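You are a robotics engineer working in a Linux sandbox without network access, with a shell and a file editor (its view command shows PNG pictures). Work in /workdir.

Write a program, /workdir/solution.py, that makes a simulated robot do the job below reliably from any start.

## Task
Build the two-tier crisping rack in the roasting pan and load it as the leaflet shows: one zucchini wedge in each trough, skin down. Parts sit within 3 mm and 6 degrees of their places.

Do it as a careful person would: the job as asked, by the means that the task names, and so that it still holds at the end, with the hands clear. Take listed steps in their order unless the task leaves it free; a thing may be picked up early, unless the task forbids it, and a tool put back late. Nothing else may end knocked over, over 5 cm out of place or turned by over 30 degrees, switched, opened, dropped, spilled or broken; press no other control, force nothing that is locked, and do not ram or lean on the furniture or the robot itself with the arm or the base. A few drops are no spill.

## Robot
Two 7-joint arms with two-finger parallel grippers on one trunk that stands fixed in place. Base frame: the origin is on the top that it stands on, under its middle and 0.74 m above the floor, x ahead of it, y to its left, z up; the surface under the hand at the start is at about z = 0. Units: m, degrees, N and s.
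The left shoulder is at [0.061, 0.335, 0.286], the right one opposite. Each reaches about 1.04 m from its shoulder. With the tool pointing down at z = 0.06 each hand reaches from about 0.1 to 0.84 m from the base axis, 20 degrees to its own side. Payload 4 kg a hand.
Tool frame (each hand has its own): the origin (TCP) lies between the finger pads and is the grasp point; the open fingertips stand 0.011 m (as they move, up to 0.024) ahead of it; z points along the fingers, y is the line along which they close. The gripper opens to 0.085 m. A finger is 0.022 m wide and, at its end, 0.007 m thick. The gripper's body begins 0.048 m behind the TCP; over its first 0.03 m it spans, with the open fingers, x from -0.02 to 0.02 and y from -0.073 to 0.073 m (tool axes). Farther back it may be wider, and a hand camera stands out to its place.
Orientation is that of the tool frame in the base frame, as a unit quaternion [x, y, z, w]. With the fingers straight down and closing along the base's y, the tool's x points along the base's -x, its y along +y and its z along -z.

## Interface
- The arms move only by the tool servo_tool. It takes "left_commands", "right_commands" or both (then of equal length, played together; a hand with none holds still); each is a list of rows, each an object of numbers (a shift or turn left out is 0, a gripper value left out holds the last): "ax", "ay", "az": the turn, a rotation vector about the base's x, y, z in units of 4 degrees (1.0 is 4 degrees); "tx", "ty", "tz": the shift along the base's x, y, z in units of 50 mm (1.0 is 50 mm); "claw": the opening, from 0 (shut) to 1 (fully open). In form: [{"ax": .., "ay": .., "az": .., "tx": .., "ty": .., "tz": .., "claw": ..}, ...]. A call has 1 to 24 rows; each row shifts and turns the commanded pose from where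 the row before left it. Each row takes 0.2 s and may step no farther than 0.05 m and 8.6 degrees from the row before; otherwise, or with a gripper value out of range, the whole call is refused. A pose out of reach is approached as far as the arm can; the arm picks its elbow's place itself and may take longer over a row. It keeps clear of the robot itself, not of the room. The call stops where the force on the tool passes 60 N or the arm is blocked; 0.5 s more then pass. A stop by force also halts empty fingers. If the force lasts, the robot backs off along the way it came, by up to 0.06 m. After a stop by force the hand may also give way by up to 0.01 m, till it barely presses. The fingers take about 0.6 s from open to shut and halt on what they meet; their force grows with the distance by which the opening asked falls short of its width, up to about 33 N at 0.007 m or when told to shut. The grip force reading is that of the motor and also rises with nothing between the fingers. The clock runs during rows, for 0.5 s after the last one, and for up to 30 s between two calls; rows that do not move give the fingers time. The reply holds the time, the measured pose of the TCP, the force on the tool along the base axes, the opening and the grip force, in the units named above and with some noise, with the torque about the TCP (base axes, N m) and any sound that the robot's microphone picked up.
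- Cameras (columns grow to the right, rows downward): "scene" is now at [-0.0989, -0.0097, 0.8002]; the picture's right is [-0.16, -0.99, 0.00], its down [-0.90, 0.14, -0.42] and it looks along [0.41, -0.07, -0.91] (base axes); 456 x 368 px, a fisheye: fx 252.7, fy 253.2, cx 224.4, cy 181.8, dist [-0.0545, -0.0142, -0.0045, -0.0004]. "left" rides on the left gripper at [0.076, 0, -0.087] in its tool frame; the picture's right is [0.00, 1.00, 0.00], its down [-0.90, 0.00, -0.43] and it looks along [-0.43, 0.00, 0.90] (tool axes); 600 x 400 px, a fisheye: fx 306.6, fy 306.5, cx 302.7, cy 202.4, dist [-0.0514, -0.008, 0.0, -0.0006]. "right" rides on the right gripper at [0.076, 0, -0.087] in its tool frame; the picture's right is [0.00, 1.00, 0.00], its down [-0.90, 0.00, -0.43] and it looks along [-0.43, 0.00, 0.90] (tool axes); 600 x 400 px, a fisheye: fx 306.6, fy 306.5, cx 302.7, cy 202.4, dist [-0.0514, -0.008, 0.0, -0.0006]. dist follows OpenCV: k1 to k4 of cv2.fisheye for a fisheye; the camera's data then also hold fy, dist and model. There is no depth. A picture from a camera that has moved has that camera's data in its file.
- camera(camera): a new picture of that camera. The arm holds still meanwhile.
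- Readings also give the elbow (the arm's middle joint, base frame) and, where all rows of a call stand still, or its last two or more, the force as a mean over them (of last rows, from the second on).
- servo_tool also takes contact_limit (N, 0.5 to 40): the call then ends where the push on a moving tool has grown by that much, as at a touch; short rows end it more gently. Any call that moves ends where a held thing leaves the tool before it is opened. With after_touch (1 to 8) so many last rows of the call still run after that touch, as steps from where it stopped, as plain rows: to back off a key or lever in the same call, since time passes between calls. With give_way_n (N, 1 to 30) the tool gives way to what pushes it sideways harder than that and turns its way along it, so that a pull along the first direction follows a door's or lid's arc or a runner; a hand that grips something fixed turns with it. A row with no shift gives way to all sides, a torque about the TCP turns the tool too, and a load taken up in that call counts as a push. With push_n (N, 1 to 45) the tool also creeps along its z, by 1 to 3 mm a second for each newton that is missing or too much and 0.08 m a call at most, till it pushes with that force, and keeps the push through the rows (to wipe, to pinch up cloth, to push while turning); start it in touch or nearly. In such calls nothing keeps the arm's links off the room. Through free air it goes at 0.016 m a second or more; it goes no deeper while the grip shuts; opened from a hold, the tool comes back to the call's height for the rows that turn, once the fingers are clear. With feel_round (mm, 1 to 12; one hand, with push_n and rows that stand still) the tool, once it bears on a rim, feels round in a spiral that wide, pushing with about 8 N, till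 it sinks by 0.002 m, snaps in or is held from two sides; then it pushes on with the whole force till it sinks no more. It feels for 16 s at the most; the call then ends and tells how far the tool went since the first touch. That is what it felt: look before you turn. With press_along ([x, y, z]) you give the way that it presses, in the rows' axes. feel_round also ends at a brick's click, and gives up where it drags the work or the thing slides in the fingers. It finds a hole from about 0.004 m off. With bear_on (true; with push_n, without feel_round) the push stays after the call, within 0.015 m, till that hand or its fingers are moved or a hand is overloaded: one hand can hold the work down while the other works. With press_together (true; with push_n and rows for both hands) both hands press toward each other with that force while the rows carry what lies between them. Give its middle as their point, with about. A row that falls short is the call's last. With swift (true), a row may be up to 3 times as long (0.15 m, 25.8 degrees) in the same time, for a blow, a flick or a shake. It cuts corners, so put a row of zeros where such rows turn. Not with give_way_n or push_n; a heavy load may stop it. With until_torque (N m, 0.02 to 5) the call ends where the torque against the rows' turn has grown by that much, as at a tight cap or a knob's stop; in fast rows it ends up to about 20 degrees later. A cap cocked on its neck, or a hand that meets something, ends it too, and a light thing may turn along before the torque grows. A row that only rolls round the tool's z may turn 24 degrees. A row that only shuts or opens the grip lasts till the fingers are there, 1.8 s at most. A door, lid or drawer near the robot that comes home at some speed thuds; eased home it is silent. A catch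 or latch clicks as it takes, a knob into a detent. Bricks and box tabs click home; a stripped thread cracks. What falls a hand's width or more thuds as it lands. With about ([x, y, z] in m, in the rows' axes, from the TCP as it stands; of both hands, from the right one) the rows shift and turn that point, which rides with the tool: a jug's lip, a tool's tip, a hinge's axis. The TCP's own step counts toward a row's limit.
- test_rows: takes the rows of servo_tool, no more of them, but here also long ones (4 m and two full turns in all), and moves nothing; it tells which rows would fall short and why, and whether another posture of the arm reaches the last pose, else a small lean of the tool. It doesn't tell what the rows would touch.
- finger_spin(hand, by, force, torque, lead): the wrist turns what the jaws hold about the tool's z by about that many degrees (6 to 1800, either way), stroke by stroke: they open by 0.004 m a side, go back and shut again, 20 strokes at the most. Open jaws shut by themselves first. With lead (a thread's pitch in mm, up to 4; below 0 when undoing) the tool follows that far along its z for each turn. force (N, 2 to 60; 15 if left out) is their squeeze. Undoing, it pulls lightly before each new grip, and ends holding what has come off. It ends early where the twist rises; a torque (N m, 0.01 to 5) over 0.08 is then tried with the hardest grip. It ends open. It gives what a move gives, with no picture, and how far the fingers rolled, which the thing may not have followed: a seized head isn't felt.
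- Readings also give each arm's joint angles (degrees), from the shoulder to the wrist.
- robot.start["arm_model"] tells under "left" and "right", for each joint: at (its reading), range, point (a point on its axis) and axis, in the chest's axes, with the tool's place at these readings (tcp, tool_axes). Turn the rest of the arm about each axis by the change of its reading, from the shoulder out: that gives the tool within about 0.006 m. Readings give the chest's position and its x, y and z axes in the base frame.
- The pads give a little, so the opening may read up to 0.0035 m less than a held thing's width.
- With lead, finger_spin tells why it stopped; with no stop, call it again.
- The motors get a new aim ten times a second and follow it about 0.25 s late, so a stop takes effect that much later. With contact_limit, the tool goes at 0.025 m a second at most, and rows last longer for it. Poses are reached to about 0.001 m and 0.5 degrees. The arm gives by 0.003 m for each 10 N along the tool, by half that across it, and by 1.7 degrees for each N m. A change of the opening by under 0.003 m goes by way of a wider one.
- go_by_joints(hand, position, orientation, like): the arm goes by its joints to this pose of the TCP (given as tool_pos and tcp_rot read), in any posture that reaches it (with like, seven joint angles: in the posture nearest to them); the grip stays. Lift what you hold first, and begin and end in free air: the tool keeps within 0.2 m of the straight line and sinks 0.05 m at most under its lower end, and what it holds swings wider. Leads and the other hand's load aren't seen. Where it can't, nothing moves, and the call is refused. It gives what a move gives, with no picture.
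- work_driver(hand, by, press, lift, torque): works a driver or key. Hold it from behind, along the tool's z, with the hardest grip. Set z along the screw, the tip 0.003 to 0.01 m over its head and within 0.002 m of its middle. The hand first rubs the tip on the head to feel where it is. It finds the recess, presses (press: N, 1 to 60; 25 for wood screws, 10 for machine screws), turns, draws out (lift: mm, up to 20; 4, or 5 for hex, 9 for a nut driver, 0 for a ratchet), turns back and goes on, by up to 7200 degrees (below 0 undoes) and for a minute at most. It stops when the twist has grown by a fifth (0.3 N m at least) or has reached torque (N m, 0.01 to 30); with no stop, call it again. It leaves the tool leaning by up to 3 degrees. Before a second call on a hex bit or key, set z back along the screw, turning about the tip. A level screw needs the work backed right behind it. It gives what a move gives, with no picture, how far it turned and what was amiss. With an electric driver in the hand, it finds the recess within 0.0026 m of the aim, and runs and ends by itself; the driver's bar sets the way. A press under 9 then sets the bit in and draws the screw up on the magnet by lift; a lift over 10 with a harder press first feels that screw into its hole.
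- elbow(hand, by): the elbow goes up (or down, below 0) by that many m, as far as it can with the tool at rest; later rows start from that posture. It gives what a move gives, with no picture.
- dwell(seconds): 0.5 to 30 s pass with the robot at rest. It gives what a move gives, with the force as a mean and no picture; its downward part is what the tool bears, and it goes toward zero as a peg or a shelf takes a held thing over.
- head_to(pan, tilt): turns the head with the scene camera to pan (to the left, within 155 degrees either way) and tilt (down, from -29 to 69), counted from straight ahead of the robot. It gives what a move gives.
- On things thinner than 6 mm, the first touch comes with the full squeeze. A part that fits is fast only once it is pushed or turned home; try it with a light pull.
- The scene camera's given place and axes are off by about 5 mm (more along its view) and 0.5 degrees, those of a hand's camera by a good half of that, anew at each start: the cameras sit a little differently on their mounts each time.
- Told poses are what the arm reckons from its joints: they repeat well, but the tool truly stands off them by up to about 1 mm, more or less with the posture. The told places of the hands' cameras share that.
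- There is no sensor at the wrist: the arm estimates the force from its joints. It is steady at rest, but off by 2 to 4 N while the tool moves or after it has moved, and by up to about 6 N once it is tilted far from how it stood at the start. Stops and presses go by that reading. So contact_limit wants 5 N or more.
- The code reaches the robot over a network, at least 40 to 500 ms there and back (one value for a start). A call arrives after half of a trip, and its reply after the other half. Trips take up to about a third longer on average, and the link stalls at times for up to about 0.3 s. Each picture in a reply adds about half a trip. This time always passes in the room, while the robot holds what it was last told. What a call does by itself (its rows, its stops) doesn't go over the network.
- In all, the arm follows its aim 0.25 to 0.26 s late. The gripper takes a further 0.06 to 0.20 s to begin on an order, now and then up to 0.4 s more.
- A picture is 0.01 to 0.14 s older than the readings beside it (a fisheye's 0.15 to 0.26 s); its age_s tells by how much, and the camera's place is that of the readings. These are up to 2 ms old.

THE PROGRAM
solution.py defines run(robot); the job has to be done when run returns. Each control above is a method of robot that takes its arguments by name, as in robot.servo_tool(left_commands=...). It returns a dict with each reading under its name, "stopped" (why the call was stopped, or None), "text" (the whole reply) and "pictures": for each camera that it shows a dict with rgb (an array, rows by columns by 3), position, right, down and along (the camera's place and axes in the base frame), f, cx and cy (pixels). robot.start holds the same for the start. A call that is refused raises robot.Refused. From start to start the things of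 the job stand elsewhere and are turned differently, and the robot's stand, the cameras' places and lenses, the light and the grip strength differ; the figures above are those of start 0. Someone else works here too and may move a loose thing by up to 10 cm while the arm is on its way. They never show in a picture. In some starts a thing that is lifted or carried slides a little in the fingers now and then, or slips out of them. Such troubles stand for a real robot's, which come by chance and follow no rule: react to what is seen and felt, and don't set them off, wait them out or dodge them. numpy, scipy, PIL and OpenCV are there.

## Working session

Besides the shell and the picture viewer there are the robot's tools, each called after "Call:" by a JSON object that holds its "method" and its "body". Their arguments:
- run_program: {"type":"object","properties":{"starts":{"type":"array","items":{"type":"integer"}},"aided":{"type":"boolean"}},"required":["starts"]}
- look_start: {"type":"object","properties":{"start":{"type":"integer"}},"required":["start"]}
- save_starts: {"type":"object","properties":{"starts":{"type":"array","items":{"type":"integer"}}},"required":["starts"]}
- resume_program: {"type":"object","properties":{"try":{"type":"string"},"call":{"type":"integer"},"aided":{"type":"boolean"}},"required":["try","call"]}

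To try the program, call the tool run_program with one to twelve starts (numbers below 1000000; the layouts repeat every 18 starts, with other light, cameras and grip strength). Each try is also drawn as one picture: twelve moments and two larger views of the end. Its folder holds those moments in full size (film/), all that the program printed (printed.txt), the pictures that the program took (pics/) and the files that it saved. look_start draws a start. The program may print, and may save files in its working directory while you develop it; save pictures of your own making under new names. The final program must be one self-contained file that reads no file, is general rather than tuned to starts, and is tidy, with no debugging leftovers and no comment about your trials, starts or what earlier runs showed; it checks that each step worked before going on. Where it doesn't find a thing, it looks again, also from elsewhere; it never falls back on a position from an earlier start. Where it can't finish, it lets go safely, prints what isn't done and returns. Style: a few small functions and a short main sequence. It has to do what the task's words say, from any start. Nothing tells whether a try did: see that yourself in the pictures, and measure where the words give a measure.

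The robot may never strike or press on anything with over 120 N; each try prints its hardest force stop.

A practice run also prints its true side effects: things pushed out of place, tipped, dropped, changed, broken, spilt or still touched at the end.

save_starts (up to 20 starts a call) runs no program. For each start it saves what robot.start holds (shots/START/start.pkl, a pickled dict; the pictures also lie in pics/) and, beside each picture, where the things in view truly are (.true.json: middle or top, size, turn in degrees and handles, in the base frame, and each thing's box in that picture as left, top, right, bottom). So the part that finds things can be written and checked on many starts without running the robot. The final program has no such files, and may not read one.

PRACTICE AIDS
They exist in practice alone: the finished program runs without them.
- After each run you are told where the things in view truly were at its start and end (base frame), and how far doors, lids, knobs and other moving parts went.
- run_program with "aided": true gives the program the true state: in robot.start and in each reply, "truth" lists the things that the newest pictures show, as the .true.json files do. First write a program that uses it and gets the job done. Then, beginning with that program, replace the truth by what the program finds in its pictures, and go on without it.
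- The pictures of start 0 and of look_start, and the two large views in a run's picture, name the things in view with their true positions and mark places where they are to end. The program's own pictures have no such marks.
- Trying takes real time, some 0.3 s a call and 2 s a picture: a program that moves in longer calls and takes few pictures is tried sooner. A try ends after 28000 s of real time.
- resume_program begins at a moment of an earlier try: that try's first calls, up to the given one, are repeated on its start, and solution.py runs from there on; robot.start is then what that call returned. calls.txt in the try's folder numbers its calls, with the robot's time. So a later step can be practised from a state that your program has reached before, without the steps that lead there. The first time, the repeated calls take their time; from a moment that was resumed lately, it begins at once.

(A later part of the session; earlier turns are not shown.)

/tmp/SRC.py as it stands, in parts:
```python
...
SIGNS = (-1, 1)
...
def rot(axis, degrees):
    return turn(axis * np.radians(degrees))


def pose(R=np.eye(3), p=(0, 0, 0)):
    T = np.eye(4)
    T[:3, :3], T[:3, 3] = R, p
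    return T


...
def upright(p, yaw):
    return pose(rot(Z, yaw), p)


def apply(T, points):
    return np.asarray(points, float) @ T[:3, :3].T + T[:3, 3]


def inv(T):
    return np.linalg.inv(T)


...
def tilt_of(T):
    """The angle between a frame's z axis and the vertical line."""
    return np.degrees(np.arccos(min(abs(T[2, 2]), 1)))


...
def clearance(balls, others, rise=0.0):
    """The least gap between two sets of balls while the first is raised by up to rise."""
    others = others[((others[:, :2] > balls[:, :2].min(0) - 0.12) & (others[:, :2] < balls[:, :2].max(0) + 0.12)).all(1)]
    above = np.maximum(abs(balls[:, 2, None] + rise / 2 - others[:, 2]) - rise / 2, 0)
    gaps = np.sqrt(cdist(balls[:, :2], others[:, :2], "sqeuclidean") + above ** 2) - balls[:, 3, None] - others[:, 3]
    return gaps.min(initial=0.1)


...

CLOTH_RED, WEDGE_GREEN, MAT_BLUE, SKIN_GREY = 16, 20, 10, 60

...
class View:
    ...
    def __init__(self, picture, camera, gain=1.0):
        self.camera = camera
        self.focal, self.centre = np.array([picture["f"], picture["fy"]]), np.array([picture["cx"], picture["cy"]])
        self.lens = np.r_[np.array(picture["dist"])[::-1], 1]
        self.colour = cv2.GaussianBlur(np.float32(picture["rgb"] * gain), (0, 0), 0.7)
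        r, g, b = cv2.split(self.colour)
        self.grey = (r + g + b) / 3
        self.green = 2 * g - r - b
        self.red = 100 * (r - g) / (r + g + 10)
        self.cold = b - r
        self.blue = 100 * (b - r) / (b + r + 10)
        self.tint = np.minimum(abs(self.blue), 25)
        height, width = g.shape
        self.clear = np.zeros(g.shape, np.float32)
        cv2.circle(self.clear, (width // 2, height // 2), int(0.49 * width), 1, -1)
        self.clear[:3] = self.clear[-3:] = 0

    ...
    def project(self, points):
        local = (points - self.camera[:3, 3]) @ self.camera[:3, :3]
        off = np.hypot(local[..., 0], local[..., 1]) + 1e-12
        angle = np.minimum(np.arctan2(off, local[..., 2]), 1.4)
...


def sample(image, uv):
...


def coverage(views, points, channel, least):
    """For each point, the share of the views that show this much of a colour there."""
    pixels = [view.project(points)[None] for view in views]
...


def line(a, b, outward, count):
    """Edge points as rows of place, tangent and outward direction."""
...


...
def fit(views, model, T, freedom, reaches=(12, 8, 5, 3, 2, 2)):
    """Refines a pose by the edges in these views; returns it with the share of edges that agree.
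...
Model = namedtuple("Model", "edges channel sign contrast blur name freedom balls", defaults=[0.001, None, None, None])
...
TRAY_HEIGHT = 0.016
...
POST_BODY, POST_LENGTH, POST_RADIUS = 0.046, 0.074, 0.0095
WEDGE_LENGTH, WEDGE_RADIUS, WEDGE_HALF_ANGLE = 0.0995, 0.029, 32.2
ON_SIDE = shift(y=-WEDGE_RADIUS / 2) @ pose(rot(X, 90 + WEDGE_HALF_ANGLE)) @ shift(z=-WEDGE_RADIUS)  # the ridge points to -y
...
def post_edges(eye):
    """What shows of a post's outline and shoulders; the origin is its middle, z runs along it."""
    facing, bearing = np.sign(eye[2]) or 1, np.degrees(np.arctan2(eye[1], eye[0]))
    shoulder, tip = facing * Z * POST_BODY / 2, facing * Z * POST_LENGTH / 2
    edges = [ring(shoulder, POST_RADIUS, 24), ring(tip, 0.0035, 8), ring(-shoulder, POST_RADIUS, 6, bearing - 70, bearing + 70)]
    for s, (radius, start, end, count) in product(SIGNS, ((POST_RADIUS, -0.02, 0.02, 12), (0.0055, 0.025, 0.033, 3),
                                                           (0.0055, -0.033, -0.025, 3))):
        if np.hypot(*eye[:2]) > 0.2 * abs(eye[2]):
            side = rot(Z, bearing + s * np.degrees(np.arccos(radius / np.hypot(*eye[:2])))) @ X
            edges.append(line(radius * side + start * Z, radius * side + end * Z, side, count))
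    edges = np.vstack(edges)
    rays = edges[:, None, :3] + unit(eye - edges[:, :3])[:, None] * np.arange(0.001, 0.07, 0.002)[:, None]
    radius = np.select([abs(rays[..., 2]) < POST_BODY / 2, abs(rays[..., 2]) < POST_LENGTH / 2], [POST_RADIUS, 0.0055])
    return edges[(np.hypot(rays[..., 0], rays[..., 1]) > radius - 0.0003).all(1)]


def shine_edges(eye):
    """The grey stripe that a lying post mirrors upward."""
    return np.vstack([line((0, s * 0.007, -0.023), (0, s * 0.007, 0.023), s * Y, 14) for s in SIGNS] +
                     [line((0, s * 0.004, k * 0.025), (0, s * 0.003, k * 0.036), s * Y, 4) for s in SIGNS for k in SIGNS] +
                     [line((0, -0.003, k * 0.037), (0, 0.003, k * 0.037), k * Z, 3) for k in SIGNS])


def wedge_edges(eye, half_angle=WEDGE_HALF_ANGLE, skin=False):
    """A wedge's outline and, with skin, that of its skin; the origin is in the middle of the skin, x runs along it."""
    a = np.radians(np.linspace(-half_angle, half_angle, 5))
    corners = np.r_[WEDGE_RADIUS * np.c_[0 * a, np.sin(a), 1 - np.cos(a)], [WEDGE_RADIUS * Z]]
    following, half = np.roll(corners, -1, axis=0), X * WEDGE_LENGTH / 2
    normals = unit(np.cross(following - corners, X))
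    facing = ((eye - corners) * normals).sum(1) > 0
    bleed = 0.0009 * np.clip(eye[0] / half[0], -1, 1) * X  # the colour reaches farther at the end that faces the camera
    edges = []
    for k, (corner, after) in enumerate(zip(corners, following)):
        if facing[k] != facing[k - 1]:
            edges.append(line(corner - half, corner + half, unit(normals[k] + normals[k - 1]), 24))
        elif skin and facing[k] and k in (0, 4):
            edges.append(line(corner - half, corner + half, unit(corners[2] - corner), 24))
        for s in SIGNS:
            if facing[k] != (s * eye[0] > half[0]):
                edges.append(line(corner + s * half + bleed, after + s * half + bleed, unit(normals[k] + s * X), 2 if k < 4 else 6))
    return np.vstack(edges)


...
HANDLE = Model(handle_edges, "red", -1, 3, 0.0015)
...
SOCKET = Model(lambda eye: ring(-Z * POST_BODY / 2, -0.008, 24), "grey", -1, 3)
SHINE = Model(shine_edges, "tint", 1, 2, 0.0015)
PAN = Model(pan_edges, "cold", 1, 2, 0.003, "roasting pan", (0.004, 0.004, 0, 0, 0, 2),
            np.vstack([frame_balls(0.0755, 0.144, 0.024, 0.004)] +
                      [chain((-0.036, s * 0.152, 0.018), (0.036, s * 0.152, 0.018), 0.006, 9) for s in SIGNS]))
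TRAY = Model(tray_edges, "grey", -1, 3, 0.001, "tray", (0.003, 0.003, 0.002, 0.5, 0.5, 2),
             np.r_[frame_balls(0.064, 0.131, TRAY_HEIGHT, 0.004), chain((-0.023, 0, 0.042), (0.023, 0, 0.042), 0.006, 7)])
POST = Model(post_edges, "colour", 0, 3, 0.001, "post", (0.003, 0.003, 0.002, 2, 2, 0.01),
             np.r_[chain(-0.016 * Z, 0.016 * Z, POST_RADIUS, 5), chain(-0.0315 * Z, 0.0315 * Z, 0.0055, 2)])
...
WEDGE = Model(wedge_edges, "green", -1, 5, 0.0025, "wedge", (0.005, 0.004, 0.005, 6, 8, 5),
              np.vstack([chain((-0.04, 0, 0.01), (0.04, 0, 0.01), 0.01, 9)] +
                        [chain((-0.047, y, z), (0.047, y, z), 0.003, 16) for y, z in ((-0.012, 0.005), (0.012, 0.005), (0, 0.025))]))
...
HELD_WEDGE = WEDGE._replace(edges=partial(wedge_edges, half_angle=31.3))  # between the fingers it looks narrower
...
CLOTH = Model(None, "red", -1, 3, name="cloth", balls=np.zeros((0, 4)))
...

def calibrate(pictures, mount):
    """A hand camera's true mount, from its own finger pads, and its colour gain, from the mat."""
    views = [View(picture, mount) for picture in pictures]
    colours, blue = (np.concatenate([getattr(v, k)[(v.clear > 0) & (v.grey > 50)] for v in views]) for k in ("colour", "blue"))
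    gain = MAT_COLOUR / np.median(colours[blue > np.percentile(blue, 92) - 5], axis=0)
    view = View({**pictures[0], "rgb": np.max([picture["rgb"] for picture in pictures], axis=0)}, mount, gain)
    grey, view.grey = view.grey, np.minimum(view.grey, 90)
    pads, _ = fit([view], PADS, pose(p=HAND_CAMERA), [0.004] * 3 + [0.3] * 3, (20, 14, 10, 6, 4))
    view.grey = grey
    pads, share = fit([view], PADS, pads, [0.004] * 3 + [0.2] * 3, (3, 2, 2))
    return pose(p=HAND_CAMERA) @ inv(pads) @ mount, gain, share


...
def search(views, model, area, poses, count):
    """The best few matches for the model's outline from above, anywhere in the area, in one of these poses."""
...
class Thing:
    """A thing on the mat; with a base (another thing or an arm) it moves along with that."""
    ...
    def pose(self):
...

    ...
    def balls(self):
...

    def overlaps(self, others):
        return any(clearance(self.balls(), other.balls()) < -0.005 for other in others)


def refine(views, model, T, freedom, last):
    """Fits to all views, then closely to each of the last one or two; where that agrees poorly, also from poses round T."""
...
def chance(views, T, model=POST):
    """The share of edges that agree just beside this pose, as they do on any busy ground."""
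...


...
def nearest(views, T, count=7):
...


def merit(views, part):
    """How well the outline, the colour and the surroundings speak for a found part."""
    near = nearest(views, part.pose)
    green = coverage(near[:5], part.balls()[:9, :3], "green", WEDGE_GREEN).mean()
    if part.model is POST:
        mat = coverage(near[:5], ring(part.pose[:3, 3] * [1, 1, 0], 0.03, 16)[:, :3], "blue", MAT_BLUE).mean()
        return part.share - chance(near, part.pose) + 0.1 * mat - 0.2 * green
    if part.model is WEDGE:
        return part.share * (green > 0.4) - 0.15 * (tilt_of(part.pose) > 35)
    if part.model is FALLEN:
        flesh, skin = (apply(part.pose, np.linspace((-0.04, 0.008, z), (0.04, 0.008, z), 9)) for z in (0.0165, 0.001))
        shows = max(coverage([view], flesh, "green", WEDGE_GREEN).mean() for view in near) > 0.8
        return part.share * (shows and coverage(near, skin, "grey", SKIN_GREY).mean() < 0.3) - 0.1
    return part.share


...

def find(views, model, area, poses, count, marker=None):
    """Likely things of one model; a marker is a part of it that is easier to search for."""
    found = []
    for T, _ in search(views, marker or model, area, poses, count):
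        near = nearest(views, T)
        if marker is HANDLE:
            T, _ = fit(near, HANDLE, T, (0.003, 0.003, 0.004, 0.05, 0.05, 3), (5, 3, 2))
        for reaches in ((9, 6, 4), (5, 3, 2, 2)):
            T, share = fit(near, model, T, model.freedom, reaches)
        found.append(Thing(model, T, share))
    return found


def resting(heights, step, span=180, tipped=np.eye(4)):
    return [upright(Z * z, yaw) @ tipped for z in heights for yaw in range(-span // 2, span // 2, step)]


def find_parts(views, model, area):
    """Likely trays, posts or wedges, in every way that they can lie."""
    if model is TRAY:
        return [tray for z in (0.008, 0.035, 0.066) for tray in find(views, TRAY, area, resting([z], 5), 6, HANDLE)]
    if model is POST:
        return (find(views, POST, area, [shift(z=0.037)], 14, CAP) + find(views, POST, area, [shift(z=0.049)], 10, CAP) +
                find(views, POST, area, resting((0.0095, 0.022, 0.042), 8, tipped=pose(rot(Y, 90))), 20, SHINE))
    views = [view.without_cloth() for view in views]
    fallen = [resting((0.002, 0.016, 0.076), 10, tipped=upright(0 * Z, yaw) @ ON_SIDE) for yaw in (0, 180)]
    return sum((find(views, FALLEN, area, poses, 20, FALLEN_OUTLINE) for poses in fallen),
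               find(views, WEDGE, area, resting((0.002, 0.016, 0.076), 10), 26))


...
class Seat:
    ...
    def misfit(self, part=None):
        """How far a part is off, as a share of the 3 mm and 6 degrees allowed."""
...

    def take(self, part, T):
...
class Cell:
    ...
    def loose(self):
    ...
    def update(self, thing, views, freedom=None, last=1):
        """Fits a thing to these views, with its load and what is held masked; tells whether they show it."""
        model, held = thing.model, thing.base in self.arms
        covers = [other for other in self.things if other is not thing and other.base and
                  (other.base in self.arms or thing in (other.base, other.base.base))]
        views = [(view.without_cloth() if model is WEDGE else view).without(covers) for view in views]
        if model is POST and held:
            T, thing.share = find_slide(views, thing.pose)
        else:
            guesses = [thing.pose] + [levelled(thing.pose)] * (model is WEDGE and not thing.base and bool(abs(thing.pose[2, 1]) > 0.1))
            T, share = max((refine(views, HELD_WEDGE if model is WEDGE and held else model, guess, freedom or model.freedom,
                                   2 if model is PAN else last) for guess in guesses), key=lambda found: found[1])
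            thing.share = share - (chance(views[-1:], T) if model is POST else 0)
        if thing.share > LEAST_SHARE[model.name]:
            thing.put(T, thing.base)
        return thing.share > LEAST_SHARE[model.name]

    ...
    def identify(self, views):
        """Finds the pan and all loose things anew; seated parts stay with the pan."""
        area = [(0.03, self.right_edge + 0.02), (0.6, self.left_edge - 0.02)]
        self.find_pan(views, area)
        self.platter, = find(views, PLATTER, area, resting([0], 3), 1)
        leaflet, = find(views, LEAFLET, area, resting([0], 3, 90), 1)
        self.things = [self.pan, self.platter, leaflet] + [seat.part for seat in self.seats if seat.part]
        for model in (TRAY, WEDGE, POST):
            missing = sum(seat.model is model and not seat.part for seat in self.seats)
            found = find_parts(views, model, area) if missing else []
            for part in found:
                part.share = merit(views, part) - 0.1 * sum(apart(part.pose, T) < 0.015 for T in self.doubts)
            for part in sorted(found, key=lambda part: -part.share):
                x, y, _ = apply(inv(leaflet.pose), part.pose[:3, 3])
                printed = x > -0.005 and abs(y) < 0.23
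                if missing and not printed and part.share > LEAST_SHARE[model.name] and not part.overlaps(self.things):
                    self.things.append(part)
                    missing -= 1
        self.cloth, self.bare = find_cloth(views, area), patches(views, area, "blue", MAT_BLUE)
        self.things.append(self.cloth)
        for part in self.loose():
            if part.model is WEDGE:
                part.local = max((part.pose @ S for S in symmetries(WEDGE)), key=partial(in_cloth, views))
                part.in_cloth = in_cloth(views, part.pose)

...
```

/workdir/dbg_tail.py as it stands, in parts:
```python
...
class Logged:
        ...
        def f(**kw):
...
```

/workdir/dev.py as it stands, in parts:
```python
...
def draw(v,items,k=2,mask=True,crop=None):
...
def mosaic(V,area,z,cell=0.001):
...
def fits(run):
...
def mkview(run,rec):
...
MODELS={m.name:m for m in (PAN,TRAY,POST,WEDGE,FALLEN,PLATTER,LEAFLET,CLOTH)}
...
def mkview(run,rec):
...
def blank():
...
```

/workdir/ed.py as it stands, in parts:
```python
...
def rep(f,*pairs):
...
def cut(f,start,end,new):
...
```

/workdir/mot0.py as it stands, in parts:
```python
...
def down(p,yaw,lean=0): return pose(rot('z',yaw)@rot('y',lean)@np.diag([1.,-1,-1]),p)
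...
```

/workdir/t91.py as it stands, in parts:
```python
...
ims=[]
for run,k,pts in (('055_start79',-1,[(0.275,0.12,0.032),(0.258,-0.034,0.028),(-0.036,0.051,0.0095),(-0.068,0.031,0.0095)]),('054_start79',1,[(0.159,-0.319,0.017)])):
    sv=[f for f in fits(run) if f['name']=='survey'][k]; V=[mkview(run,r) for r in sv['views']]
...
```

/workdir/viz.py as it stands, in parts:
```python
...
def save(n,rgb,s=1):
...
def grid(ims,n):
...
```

View /workdir/v/a.png

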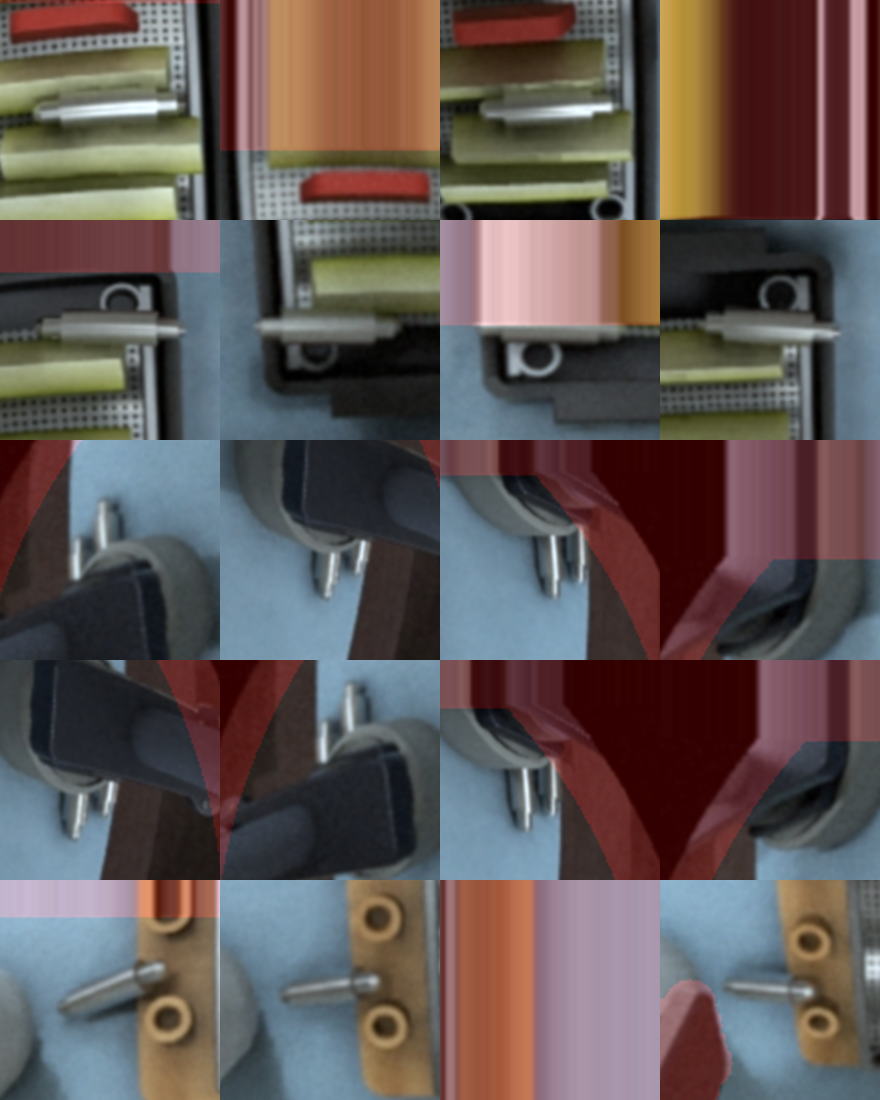

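```bash
cd /workdir && ls runs | grep -E "start(3|21|39)$|start14$"; cat > t92.py <<'E'
from dev import *
ims=[]
def metal(v): return np.maximum(v.grey-2.5*(v.colour.max(2)-v.colour.min(2)),0)
for run,k,pts in (('055_start79',-1,[(0.275,0.12,0.032),(0.258,-0.034,0.028)]),('054_start79',1,[(0.159,-0.319,0.017)])):
    sv=[f for f in fits(run) if f['name']=='survey'][k]; V=[mkview(run,r) for r in sv['views']]
    r,l=sv['edges']
    if k==-1:
        m=mosaic(V,[(-0.15,r-0.05),(0.75,l+0.05)],0.01,0.0016); print(r,l,len(V))
        for v in V: v.colour=np.repeat(metal(v)[...,None],3,2)
        save('a',np.vstack([m,mosaic(V,[(-0.15,r-0.05),(0.75,l+0.05)],0.01,0.0016)]))
E
python3 t92.py
```

```text
002_start3
006_start21
007_start39
013_start3
030_start14
-0.6319999999999995 0.7880000000000018 20
```

View /workdir/v/a.png

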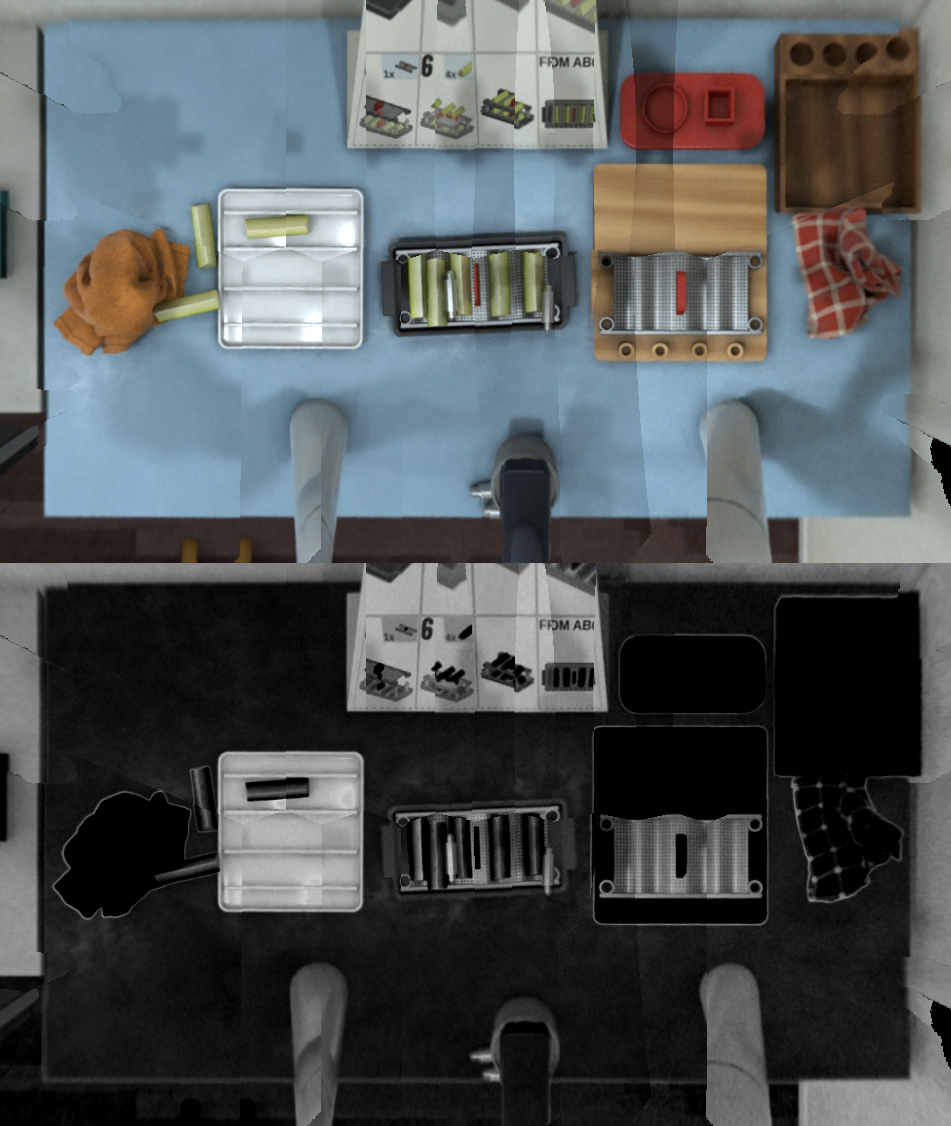

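```bash
cd /workdir && cp -r src src_v7 && cat > t93.py <<'E'
from dev import *
def metal(v): return np.maximum(v.grey-2.5*(v.colour.max(2)-v.colour.min(2)),0)
def shine2(eye, half=45):
    bearing = np.degrees(np.arctan2(eye[1], -eye[0])) / 2
    edges=[]
    for s, (radius, start, end, count) in product(SIGNS, ((POST_RADIUS, -0.022, 0.022, 14), (0.0055, 0.025, 0.034, 3), (0.0055, -0.034, -0.025, 3))):
        side = rot(Z, -bearing - s * half) @ -X
        edges.append(line(radius * side + start * Z, radius * side + end * Z, s * Y, count))
    return np.vstack(edges + [line((-0.002, -0.003, k * 0.037), (-0.002, 0.003, k * 0.037), k * Z, 4) for k in SIGNS])
CASES=[('055_start79',-1,[(0.275,0.12,0.032),(0.258,-0.034,0.028)]),('054_start79',1,[(0.159,-0.319,0.017)]),('030_start14',1,None),('013_start3',0,None)]
if __name__=='__main__':
  ims=[]
  for run,k,pts in CASES:
    svs=[f for f in fits(run) if f['name']=='survey']
    if not svs: print(run,'no survey'); continue
    sv=svs[k]; V=[mkview(run,r) for r in sv['views']]
    if pts is None: pts=list({tuple(t['centre']) for v in V for t in v.truth if t['name']=='rack post' and t['tilt']>30})
    print(run,pts)
    for v in V: v.metal=metal(v)
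    r,l=sv['edges']; area=[(-0.07,r+0.02),(0.7,l-0.02)]
    for half,con in ((45,8),(40,8),(45,15)):
        M=Model(partial(shine2,half=half),'metal',-1,con,0.0015)
        t=time.time(); out=[]
        for T,sc in search(V,M,area,resting((0.0095,0.02,0.032,0.044),8,tipped=pose(rot(Y,90))),25):
            near=nearest(V,T)
            for re in ((7,5,3),(3,2,2)): T,s=fit(near,M,T,(0.004,0.003,0.004,4,8,0.01),re)
            out.append((round(s,2),round(s-chance(near,T,M),2),round(sc,2),T[:3,3].round(3).tolist(),round(tilt_of(T)),'TRUE' if any(np.linalg.norm(T[:3,3]-p)<0.012 for p in pts) else '',T))
        out.sort(key=lambda o:-o[0])
        print(' ',half,con,'%.1fs'%(time.time()-t)); 
        for j,o in enumerate(out):
            if j<4 or o[5]: print('      ',j,*o[:6])
            if o[5] and (half,con)==(45,8): ims+=[draw(v,[(M,o[6])],k=2,crop=(o[3],55)) for v in nearest(V,o[6],4)]
  save('a',grid(ims,4))
E
python3 t93.py
```

```text
055_start79 [(0.275, 0.12, 0.032), (0.258, -0.034, 0.028)]
  45 8 3.9s
       0 0.67 0.48 0.6 [0.276, 0.117, 0.033] 89 TRUE
       1 0.61 0.32 0.5 [0.271, 0.011, 0.009] 85 
       2 0.6 0.31 0.5 [0.325, 0.013, 0.011] 78 
       3 0.56 0.25 0.47 [0.303, 0.012, 0.011] 83 
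       11 0.43 0.31 0.65 [0.255, -0.034, 0.023] 87 TRUE
  40 8 3.9s
       0 0.64 0.32 0.47 [0.325, 0.013, 0.012] 78 
       1 0.59 0.22 0.44 [0.303, 0.012, 0.011] 84 
       2 0.55 0.22 0.48 [0.271, 0.011, 0.011] 82 
       3 0.55 0.19 0.43 [0.288, 0.012, 0.011] 84 
       4 0.51 0.3 0.61 [0.275, 0.118, 0.032] 89 TRUE
       5 0.5 0.36 0.66 [0.255, -0.033, 0.025] 84 TRUE
  45 15 4.0s
       0 0.56 0.43 0.5 [0.276, 0.117, 0.033] 89 TRUE
       1 0.5 0.32 0.41 [0.324, 0.013, 0.012] 80 
       2 0.46 0.3 0.4 [0.27, 0.011, 0.01] 79 
       3 0.43 0.34 0.4 [0.303, 0.169, 0.035] 87 
       7 0.36 0.29 0.54 [0.255, -0.034, 0.023] 88 TRUE
054_start79 [(0.159, -0.319, 0.017)]
  45 8 3.9s
       0 0.61 0.31 0.48 [0.304, 0.011, 0.009] 81 
       1 0.6 0.24 0.48 [0.265, 0.134, 0.011] 82 
       2 0.57 0.23 0.46 [0.283, 0.01, 0.01] 84 
       3 0.56 0.33 0.5 [0.324, 0.012, 0.014] 85 
  40 8 4.0s
       0 0.58 0.18 0.46 [0.265, 0.134, 0.012] 82 
       1 0.58 0.14 0.42 [0.282, 0.135, 0.013] 85 
       2 0.56 0.22 0.45 [0.283, 0.01, 0.012] 81 
       3 0.54 0.25 0.49 [0.271, 0.009, 0.013] 82 
  45 15 3.9s
       0 0.5 0.28 0.39 [0.265, 0.134, 0.011] 83 
       1 0.47 0.32 0.41 [0.324, 0.012, 0.014] 84 
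       2 0.44 0.28 0.4 [0.271, 0.009, 0.011] 82 
       3 0.43 0.22 0.38 [0.318, 0.137, 0.012] 80 
030_start14 []
  45 8 4.1s
       0 0.46 0.25 0.5 [0.477, 0.434, 0.023] 86 
       1 0.44 0.23 0.41 [0.507, 0.445, 0.015] 81 
       2 0.42 0.25 0.46 [0.23, 0.363, 0.01] 89 
       3 0.41 0.2 0.53 [0.497, 0.442, 0.022] 86 
  40 8 4.0s
       0 0.53 0.33 0.49 [0.475, 0.433, 0.032] 89 
       1 0.45 0.34 0.45 [0.157, 0.565, 0.024] 89 
       2 0.45 0.33 0.44 [0.237, 0.615, 0.023] 88 
       3 0.44 0.32 0.5 [0.159, 0.573, 0.023] 88 
  45 15 3.8s
       0 0.4 0.4 0.33 [0.336, -0.056, 0.023] 89 
       1 0.36 0.24 0.37 [0.229, 0.363, 0.01] 88 
       2 0.36 0.28 0.3 [0.219, -0.369, 0.046] 84 
       3 0.35 0.24 0.4 [0.475, 0.433, 0.031] 89 
013_start3 [(0.147, -0.396, 0.009)]
  45 8 4.1s
       0 0.88 0.7 0.65 [0.146, -0.396, 0.009] 89 TRUE
       1 0.59 0.44 0.48 [0.132, -0.391, 0.01] 86 
       2 0.57 0.39 0.46 [0.157, -0.4, 0.01] 90 TRUE
       3 0.53 0.31 0.61 [0.422, 0.113, 0.031] 80 
  40 8 3.9s
       0 0.94 0.77 0.64 [0.146, -0.396, 0.009] 89 TRUE
       1 0.63 0.49 0.47 [0.132, -0.391, 0.01] 86 
       2 0.6 0.43 0.46 [0.157, -0.4, 0.01] 89 TRUE
       3 0.53 0.34 0.62 [0.431, 0.135, 0.024] 90 
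  45 15 3.7s
       0 0.86 0.71 0.54 [0.146, -0.396, 0.009] 89 TRUE
       1 0.56 0.4 0.38 [0.157, -0.4, 0.01] 90 TRUE
       2 0.53 0.4 0.4 [0.132, -0.391, 0.01] 87 
       3 0.47 0.39 0.4 [0.421, 0.26, 0.01] 90 
```

```bash
cd /workdir && cat > t94.py <<'E'
from t93 import *
run='054_start79'; sv=[f for f in fits(run) if f['name']=='survey'][1]; V=[mkview(run,r) for r in sv['views']]
for v in V: v.metal=metal(v)
M=Model(partial(shine2,half=45),'metal',-1,8,0.0015)
p=np.array((0.159,-0.319,0.017)); ims=[]
for T,sc in search(V,M,[p[:2]-0.06,p[:2]+0.06],resting((0.0095,0.02,0.032,0.044),8,tipped=pose(rot(Y,90))),3):
    near=nearest(V,T); T0=T
    for re in ((7,5,3),(3,2,2)): T,s=fit(near,M,T,(0.004,0.003,0.004,4,8,0.01),re)
    print(sc,T0[:3,3],T[:3,3],s,tilt_of(T))
for yaw in (-20,160):
    T=upright(p,yaw)@pose(rot(Y,70)); near=nearest(V,T)
    for re in ((7,5,3),(3,2,2)): T,s=fit(near,M,T,(0.004,0.003,0.004,4,8,0.01),re)
    print('true',yaw,T[:3,3],s,tilt_of(T),chance(near,T,M))
    if yaw==-20:
        ims+=[draw(v,[(M,T)],k=3,crop=(p,50)) for v in near[:6]]
        for v in near: v.colour=np.repeat(v.metal[...,None],3,2)
        ims+=[draw(v,[],k=3,crop=(p,50)) for v in near[:6]]
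save('a',grid([ims[k] for k in (0,1,3,6,7,9)],3))
E
python3 t94.py
```

```text
0.4031358063220978 [ 0.162  -0.3183  0.0095] [ 0.1574 -0.3188  0.015 ] 0.6567327755298393 70.60940515869787
0.34469789266586304 [ 0.1463 -0.3205  0.0095] [ 0.1573 -0.3188  0.0149] 0.6529041321581395 70.64744788014644
0.2969311773777008 [ 0.171  -0.3475  0.0095] [ 0.1669 -0.3495  0.0117] 0.31546236392928334 83.03391754614225
true -20 [ 0.1519 -0.3191  0.0157] 0.3028490290922277 78.02667021163677 0.09109277674698232
true 160 [ 0.1651 -0.3205  0.0111] 0.24236455144160296 64.73549569134049 0.08604961009346646
```

View /workdir/v/a.png

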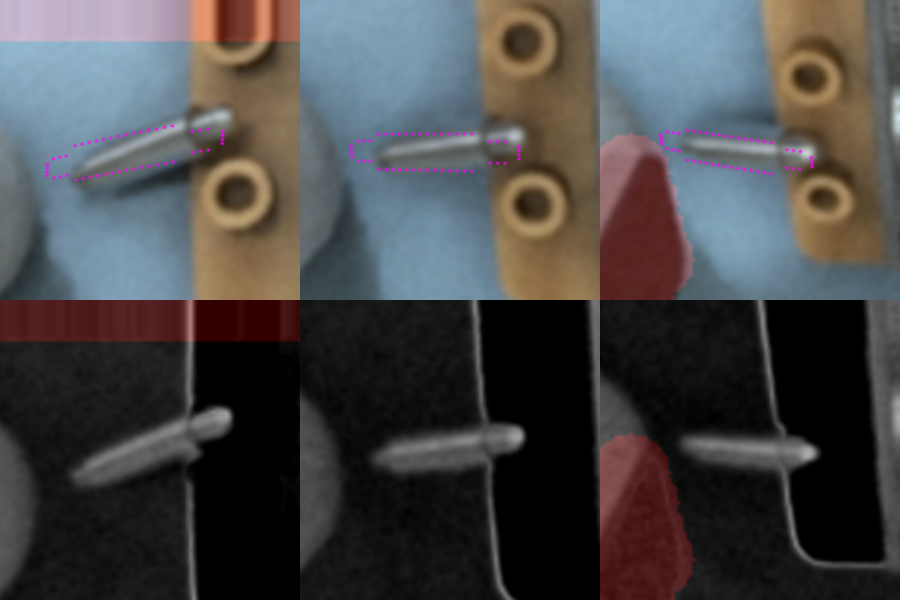

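```bash
cd /workdir && cat > e13.py <<'E'
from ed import *
rep('b',"""        self.tint = np.minimum(abs(self.blue), 25)
""","""        self.tint = np.minimum(abs(self.blue), 25)
        self.metal = np.maximum(self.grey - 2.5 * (np.max([r, g, b], axis=0) - np.min([r, g, b], axis=0)), 0)
""")
cut('c','def shine_edges','def wedge_edges','''def shine_edges(eye):
    """The grey stripe in which a lying post mirrors the ceiling; the post's x axis points down."""
    edges = [line((-0.002, -0.003, k * POST_LENGTH / 2), (-0.002, 0.003, k * POST_LENGTH / 2), k * Z, 4) for k in SIGNS]
    for s, (radius, start, end, count) in product(SIGNS, POST_SECTIONS):
        side = rot(Z, -np.degrees(np.arctan2(eye[1], -eye[0])) / 2 - s * 43) @ -X
        edges.append(line(radius * side + start * Z, radius * side + end * Z, s * Y, count))
    return np.vstack(edges)


''')
rep('c',"""    for s, (radius, start, end, count) in product(SIGNS, ((POST_RADIUS, -0.02, 0.02, 12), (0.0055, 0.025, 0.033, 3),
                                                           (0.0055, -0.033, -0.025, 3))):
""","""    for s, (radius, start, end, count) in product(SIGNS, POST_SECTIONS):
""","WEDGE_LENGTH, WEDGE_RADIUS, WEDGE_HALF_ANGLE =","""POST_SECTIONS = (POST_RADIUS, -0.02, 0.02, 12), (0.0055, 0.025, 0.033, 3), (0.0055, -0.033, -0.025, 3)
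WEDGE_LENGTH, WEDGE_RADIUS, WEDGE_HALF_ANGLE =""",
'SHINE = Model(shine_edges, "tint", 1, 2, 0.0015)','SHINE = Model(shine_edges, "metal", -1, 8, 0.0015, freedom=(0.004, 0.003, 0.004, 4, 8, 0.01))')
E
python3 e13.py; cat > t95.py <<'E'
from dev import *
CASES=[('055_start79',-1,[(0.275,0.12,0.032),(0.258,-0.034,0.028)]),('054_start79',1,[(0.159,-0.319,0.017)]),('054_start79',2,[(0.159,-0.319,0.017)]),('013_start3',0,[(0.147, -0.396, 0.009)])]
for run,k,pts in CASES:
    sv=[f for f in fits(run) if f['name']=='survey'][k]; V=[mkview(run,r) for r in sv['views']]
    known=[Thing(MODELS[n],T) for n,T,b in sv['things'] if n not in('post','cloth')]
    r,l=sv['edges']; area=[(-0.06,r+0.02),(0.69,l-0.02)]
    t=time.time(); out=[]; print(run,k)
    for j,(T,sc) in enumerate(search(V,SHINE,area,resting((0.0095,0.02,0.032,0.044),8,tipped=pose(rot(Y,90))),90)):
        x,y,_=apply(inv(known[2].pose),T[:3,3])
        if x>-0.005 and abs(y)<0.23: continue
        near=nearest(V,T)
        for re in ((7,5,3),(3,2,2)): T,s=fit(near,SHINE,T,SHINE.freedom,re)
        P,ps=fit(near,POST,T,POST.freedom,(3,2,2))
        sunk=any(k.model is TRAY and (abs(apply(inv(k.pose),T[:3,3]))<(0.06,0.125,0.016)).all() for k in known)
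        top=apply(T,np.linspace((-0.007,0,-0.03),(-0.007,0,0.03),13)); prof=np.array([sample(v.metal,v.project(top)[None])[0] for v in near[:5] if (sample(v.clear,v.project(top)[None])>0.99).all()] or [[0]])
        out.append((j,round(s,2),round(s-chance(near,T,SHINE),2),round(ps-chance(near,P),2),round(sc,2),T[:3,3].round(3).tolist(),round(tilt_of(T)),int(np.percentile(prof,10)),'sunk'*sunk,'ovl'*Thing(POST,T).overlaps(known),'TRUE' if any(np.linalg.norm(T[:3,3]-p)<0.012 for p in pts) else ''))
    out.sort(key=lambda o:-o[2]); print('%.1fs'%(time.time()-t),len(out))
    for j,o in enumerate([o for o in out if o[-1] or not(o[-2] or o[-3])]):
        if j<5 or o[-1]: print('    ',*o)
E
python3 t95.py
```

```text
055_start79 -1
10.5s 84
     0 0.45 0.34 0.03 0.65 [0.255, -0.034, 0.023] 88 100   TRUE
     52 0.36 0.33 0.0 0.35 [0.167, -0.319, 0.01] 87 8   
     50 0.31 0.3 -0.03 0.35 [0.166, -0.191, 0.008] 88 16   
     53 0.36 0.3 -0.1 0.35 [0.179, -0.349, 0.013] 87 0   
     39 0.41 0.28 0.09 0.36 [0.222, -0.474, 0.047] 88 13   
     1 0.46 0.26 0.13 0.59 [0.275, 0.118, 0.033] 88 92  ovl TRUE
054_start79 1
10.4s 86
     27 0.75 0.69 0.31 0.39 [0.157, -0.319, 0.015] 71 66   TRUE
     49 0.72 0.66 0.31 0.37 [0.157, -0.319, 0.015] 71 66   TRUE
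     73 0.43 0.35 0.01 0.34 [0.177, -0.35, 0.011] 88 0   
     36 0.44 0.33 0.04 0.38 [-0.016, -0.041, 0.037] 87 29   
     46 0.44 0.32 0.12 0.37 [0.221, -0.474, 0.047] 87 14   
054_start79 2
10.9s 82
     74 0.79 0.72 0.33 0.34 [0.158, -0.319, 0.016] 70 66   TRUE
     28 0.78 0.71 0.33 0.4 [0.158, -0.319, 0.016] 70 66   TRUE
     73 0.45 0.33 0.06 0.34 [0.243, 0.016, 0.054] 86 57   
     80 0.39 0.33 -0.01 0.34 [0.168, -0.347, 0.014] 80 11   
     45 0.43 0.32 0.11 0.38 [0.221, -0.474, 0.047] 87 13   
013_start3 0
10.0s 78
     0 0.9 0.75 0.19 0.64 [0.146, -0.396, 0.009] 90 86   TRUE
     7 0.61 0.48 0.12 0.47 [0.132, -0.391, 0.01] 86 21   
     15 0.56 0.39 0.08 0.45 [0.157, -0.4, 0.01] 90 36   TRUE
     57 0.39 0.32 0.26 0.32 [0.625, -0.343, 0.01] 86 0   
     28 0.4 0.3 0.1 0.38 [0.22, -0.479, 0.044] 86 10   
```

```bash
cd /workdir && cat > t96.py <<'E'
from dev import *
for run in ('013_start3',):
  for f in fits(run):
    if f['name']=='post' and tilt_of(f['before'])>35 and not f['held']:
        V=[mkview(run,r) for r in f['views']]; tr=min([t for t in V[-1].truth if t['name']=='rack post'],key=lambda t:np.linalg.norm(f['before'][:3,3]-t['centre']))
        print(f['n'],len(V),tr['centre'],tr['yaw'],tr['tilt'],'cam dist %.3f'%np.linalg.norm(V[-1].camera[:3,3]-tr['centre']))
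        for M,fr in((POST,POST.freedom),(SHINE,SHINE.freedom),(SHINE,POST.freedom)):
            T,s=refine(V,M,f['before'],fr,1); print('    ',M.channel,((T[:3,3]-tr['centre'])*1000).round(1),round(tilt_of(T),1),'%.2f %.2f'%(s,chance(V[-1:],T,M)))
        save('a',grid([draw(v,[(SHINE,T)],k=2,crop=(T[:3,3],100)) for v in V],2))
E
python3 t96.py
```

```text
1173 1 [0.262, -0.041, 0.043] 25.0 0 cam dist 0.363
     colour [ 59.2 134.4 -29.6] 89.2 0.82 0.62
     metal [ 67.6 136.  -21.7] 87.5 0.67 0.12
     metal [ 58.9 134.5 -29. ] 88.9 0.50 0.11
1201 1 [0.262, -0.041, 0.043] 25.0 0 cam dist 0.364
     colour [ 61.1 134.6 -30.5] 89.3 0.77 0.58
     metal [ 62.4 136.2 -22.3] 88.1 0.64 0.16
     metal [ 59.3 133.7 -30.8] 89.2 0.60 0.18
1229 1 [0.262, -0.041, 0.043] 25.0 0 cam dist 0.349
     colour [ 62.6 139.4 -31.4] 89.1 0.70 0.65
     metal [ 65.3 133.8 -30.4] 89.4 0.55 0.08
     metal [ 61.1 133.8 -30.2] 89.2 0.57 0.06
```

View /workdir/v/a.png

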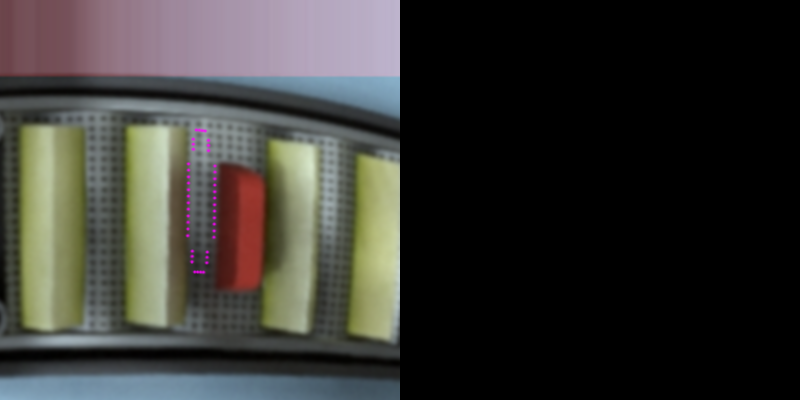

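```bash
cd /workdir && cat > e14.py <<'E'
from ed import *
rep('d',"def calibrate(","def calibrate(")
rep('e',"""    if part.model is POST:
        mat =""","""    if part.lies():
        stripe = apply(part.pose, np.linspace((-0.007, 0, -0.03), (-0.007, 0, 0.03), 13))
        return part.share - 2 * (1 - coverage(near[:5], stripe, "metal", POST_METAL).mean())
    if part.model is POST:
        mat =""",
"""    def overlaps(self, others):
        return any(clearance(self.balls(), other.balls()) < -0.005 for other in others)
""","""    def lies(self):
        return self.model is POST and tilt_of(self.pose) > 35

    def overlaps(self, others):
        in_tray = any((abs(apply(inv(other.pose), self.pose[:3, 3])) < (0.06, 0.125, TRAY_HEIGHT)).all()
                      for other in others if other.model is TRAY and self.model is POST)
        return in_tray or any(clearance(self.balls(), other.balls()) < -0.005 for other in others)
""")
cut('e','def find(views','def resting','''def find(views, model, area, poses, count, marker=None):
    """Likely things of one model; a marker is a feature of it that is easier to search for."""
    found, look = [], SHINE if marker is SHINE else model
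    for T, _ in search(views, marker or model, area, poses, count):
        near = nearest(views, T)
        if marker is HANDLE:
            T, _ = fit(near, HANDLE, T, (0.003, 0.003, 0.004, 0.05, 0.05, 3), (5, 3, 2))
        for reaches in ((9, 6, 4), (5, 3, 2, 2)):
            T, share = fit(near, look, T, look.freedom, reaches)
        found.append(Thing(model, T, share))
    return found


''')
rep('e',"resting((0.0095, 0.022, 0.042), 8, tipped=pose(rot(Y, 90))), 20, SHINE))","resting((0.0095, 0.02, 0.032, 0.044), 8, tipped=pose(rot(Y, 90))), 80, SHINE))")
rep('b',"CLOTH_RED, WEDGE_GREEN, MAT_BLUE, SKIN_GREY = 16, 20, 10, 60","CLOTH_RED, WEDGE_GREEN, MAT_BLUE, SKIN_GREY, POST_METAL = 16, 20, 10, 60, 50")
rep('h',"""            T, share = max((refine(views, HELD_WEDGE if model is WEDGE and held else model, guess, freedom or model.freedom,
                                   2 if model is PAN else last) for guess in guesses), key=lambda found: found[1])
            thing.share = share - (chance(views[-1:], T) if model is POST else 0)
""","""            look = HELD_WEDGE if model is WEDGE and held else SHINE if thing.lies() else model
            T, share = max((refine(views, look, guess, freedom or look.freedom, 2 if model is PAN else last) for guess in guesses),
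                           key=lambda found: found[1])
            thing.share = share - (chance(views[-1:], T, look) if model is POST else 0)
""",
"""        area = [(0.03, self.right_edge + 0.02), (0.6, self.left_edge - 0.02)]
""","""        rolled = 0.09 * (self.tours > 1)
        area = [(0.03 - rolled, self.right_edge + 0.02), (0.6 + rolled, self.left_edge - 0.02)]
""")
E
python3 e14.py; cat > t97.py <<'E'
from dev import *
import dev
def check(run,k):
    svs=[f for f in fits(run) if f['name']=='survey']
    if len(svs)<=max(k,-k-1): return
    sv=svs[k]; V=[mkview(run,r) for r in sv['views']]; c=blank(); c.right_edge,c.left_edge=sv['edges']; c.tours=1 if k==0 else 2
    seated=[Thing(MODELS[n],T) for n,T,b in sv['things'] if b]
    if seated:
        c.pan.local=sv['things'][0][1]; c.things=[c.pan]
        for seat in c.seats:
            for t in seated:
                if seat.base.part and not seat.part and t.model is seat.model and not t.base and seat.misfit(t)<3.5: seat.take(t,t.pose)
    found=[]; fp=dev.find_parts
    def spy(views,model,area):
        r=fp(views,model,area); 
        if model is POST: found.extend(r)
        return r
    dev.find_parts=spy; t=time.time(); c.identify(V); dev.find_parts=fp
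    tr={tuple(t['centre']):t for v in V for t in v.truth if t['name']=='rack post'}
    def true(p): return min([np.linalg.norm(p.pose[:3,3]-x) for x in tr] or [1])
    P=[p for p in c.loose() if p.model is POST]; others=[t for t in c.things if t.model is not POST and t.model is not CLOTH]
    rest=sorted([p for p in found if p not in P and true(p)>0.025 and not p.overlaps(others) and not(apply(inv(c.things[2].pose),p.pose[:3,3])[0]>-0.005 and abs(apply(inv(c.things[2].pose),p.pose[:3,3])[1])<0.23)],key=lambda p:-p.share)[:2]
    print(run,k,'L%d'%(int(run.split('start')[1].split('_')[0])%18),'%.0fs'%(time.time()-t),' '.join('%s%.2f(%.0f)'%('L'*p.lies(),p.share,1000*true(p)) for p in P),'| false',[('%s%.2f'%('L'*p.lies(),p.share),p.pose[:3,3].round(2).tolist()) for p in rest],flush=True)
for a in sys.argv[1:]:
    r,k=(a+':0').split(':')[:2]; check(r,int(k))
E
ls runs/013* -d; (python3 t97.py 055_start79:-1 054_start79:1 054_start79:0 013_start3 013_start4 013_start5 013_start6 054_start54 054_start55 054_start56 > /tmp/a.txt &  python3 t97.py 054_start64 054_start68 050_start63 050_start65 050_start69 030_start8 030_start12 030_start13 039_start16 039_start17 > /tmp/b.txt; wait); cat /tmp/a.txt /tmp/b.txt
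```

```text
runs/013_start0
runs/013_start1
runs/013_start2
runs/013_start3
runs/013_start4
runs/013_start5
runs/013_start6
runs/013_start7Traceback (most recent call last):
  File "/workdir/t97.py", line 25, in <module>
    r,k=(a+':0').split(':')[:2]; check(r,int(k))
                                 ~~~~~^^^^^^^^^^
  File "/workdir/t97.py", line 23, in check
    print(run,k,'L%d'%(int(run.split('start')[1].split('_')[0])%18),'%.0fs'%(time.time()-t),' '.join('%s%.2f(%.0f)'%('L'*p.lies(),p.share,1000*true(p)) for p in P),'| false',[('%s%.2f'%('L'*p.lies(),p.share),p.pose[:3,3].round(2).tolist()) for p in rest],flush=True)
                                                                                            ~~~~~~~~^^^^^^^^^^^^^^^^^^^^^^^^^^^^^^^^^^^^^^^^^^^^^^^^^^^^^^^^^^^^^^^
  File "/workdir/t97.py", line 23, in <genexpr>
    print(run,k,'L%d'%(int(run.split('start')[1].split('_')[0])%18),'%.0fs'%(time.time()-t),' '.join('%s%.2f(%.0f)'%('L'*p.lies(),p.share,1000*true(p)) for p in P),'| false',[('%s%.2f'%('L'*p.lies(),p.share),p.pose[:3,3].round(2).tolist()) for p in rest],flush=True)
                                                                                                                     ~~~^~~~~~~~~
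TypeError: can't multiply sequence by non-int of type 'numpy.bool'
Traceback (most recent call last):
  File "/workdir/t97.py", line 25, in <module>
    r,k=(a+':0').split(':')[:2]; check(r,int(k))
                                 ~~~~~^^^^^^^^^^
  File "/workdir/t97.py", line 23, in check
    print(run,k,'L%d'%(int(run.split('start')[1].split('_')[0])%18),'%.0fs'%(time.time()-t),' '.join('%s%.2f(%.0f)'%('L'*p.lies(),p.share,1000*true(p)) for p in P),'| false',[('%s%.2f'%('L'*p.lies(),p.share),p.pose[:3,3].round(2).tolist()) for p in rest],flush=True)
                                                                                            ~~~~~~~~^^^^^^^^^^^^^^^^^^^^^^^^^^^^^^^^^^^^^^^^^^^^^^^^^^^^^^^^^^^^^^^
  File "/workdir/t97.py", line 23, in <genexpr>
    print(run,k,'L%d'%(int(run.split('start')[1].split('_')[0])%18),'%.0fs'%(time.time()-t),' '.join('%s%.2f(%.0f)'%('L'*p.lies(),p.share,1000*true(p)) for p in P),'| false',[('%s%.2f'%('L'*p.lies(),p.share),p.pose[:3,3].round(2).tolist()) for p in rest],flush=True)
                                                                                                                     ~~~^~~~~~~~~
TypeError: can't multiply sequence by non-int of type 'numpy.bool'
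```

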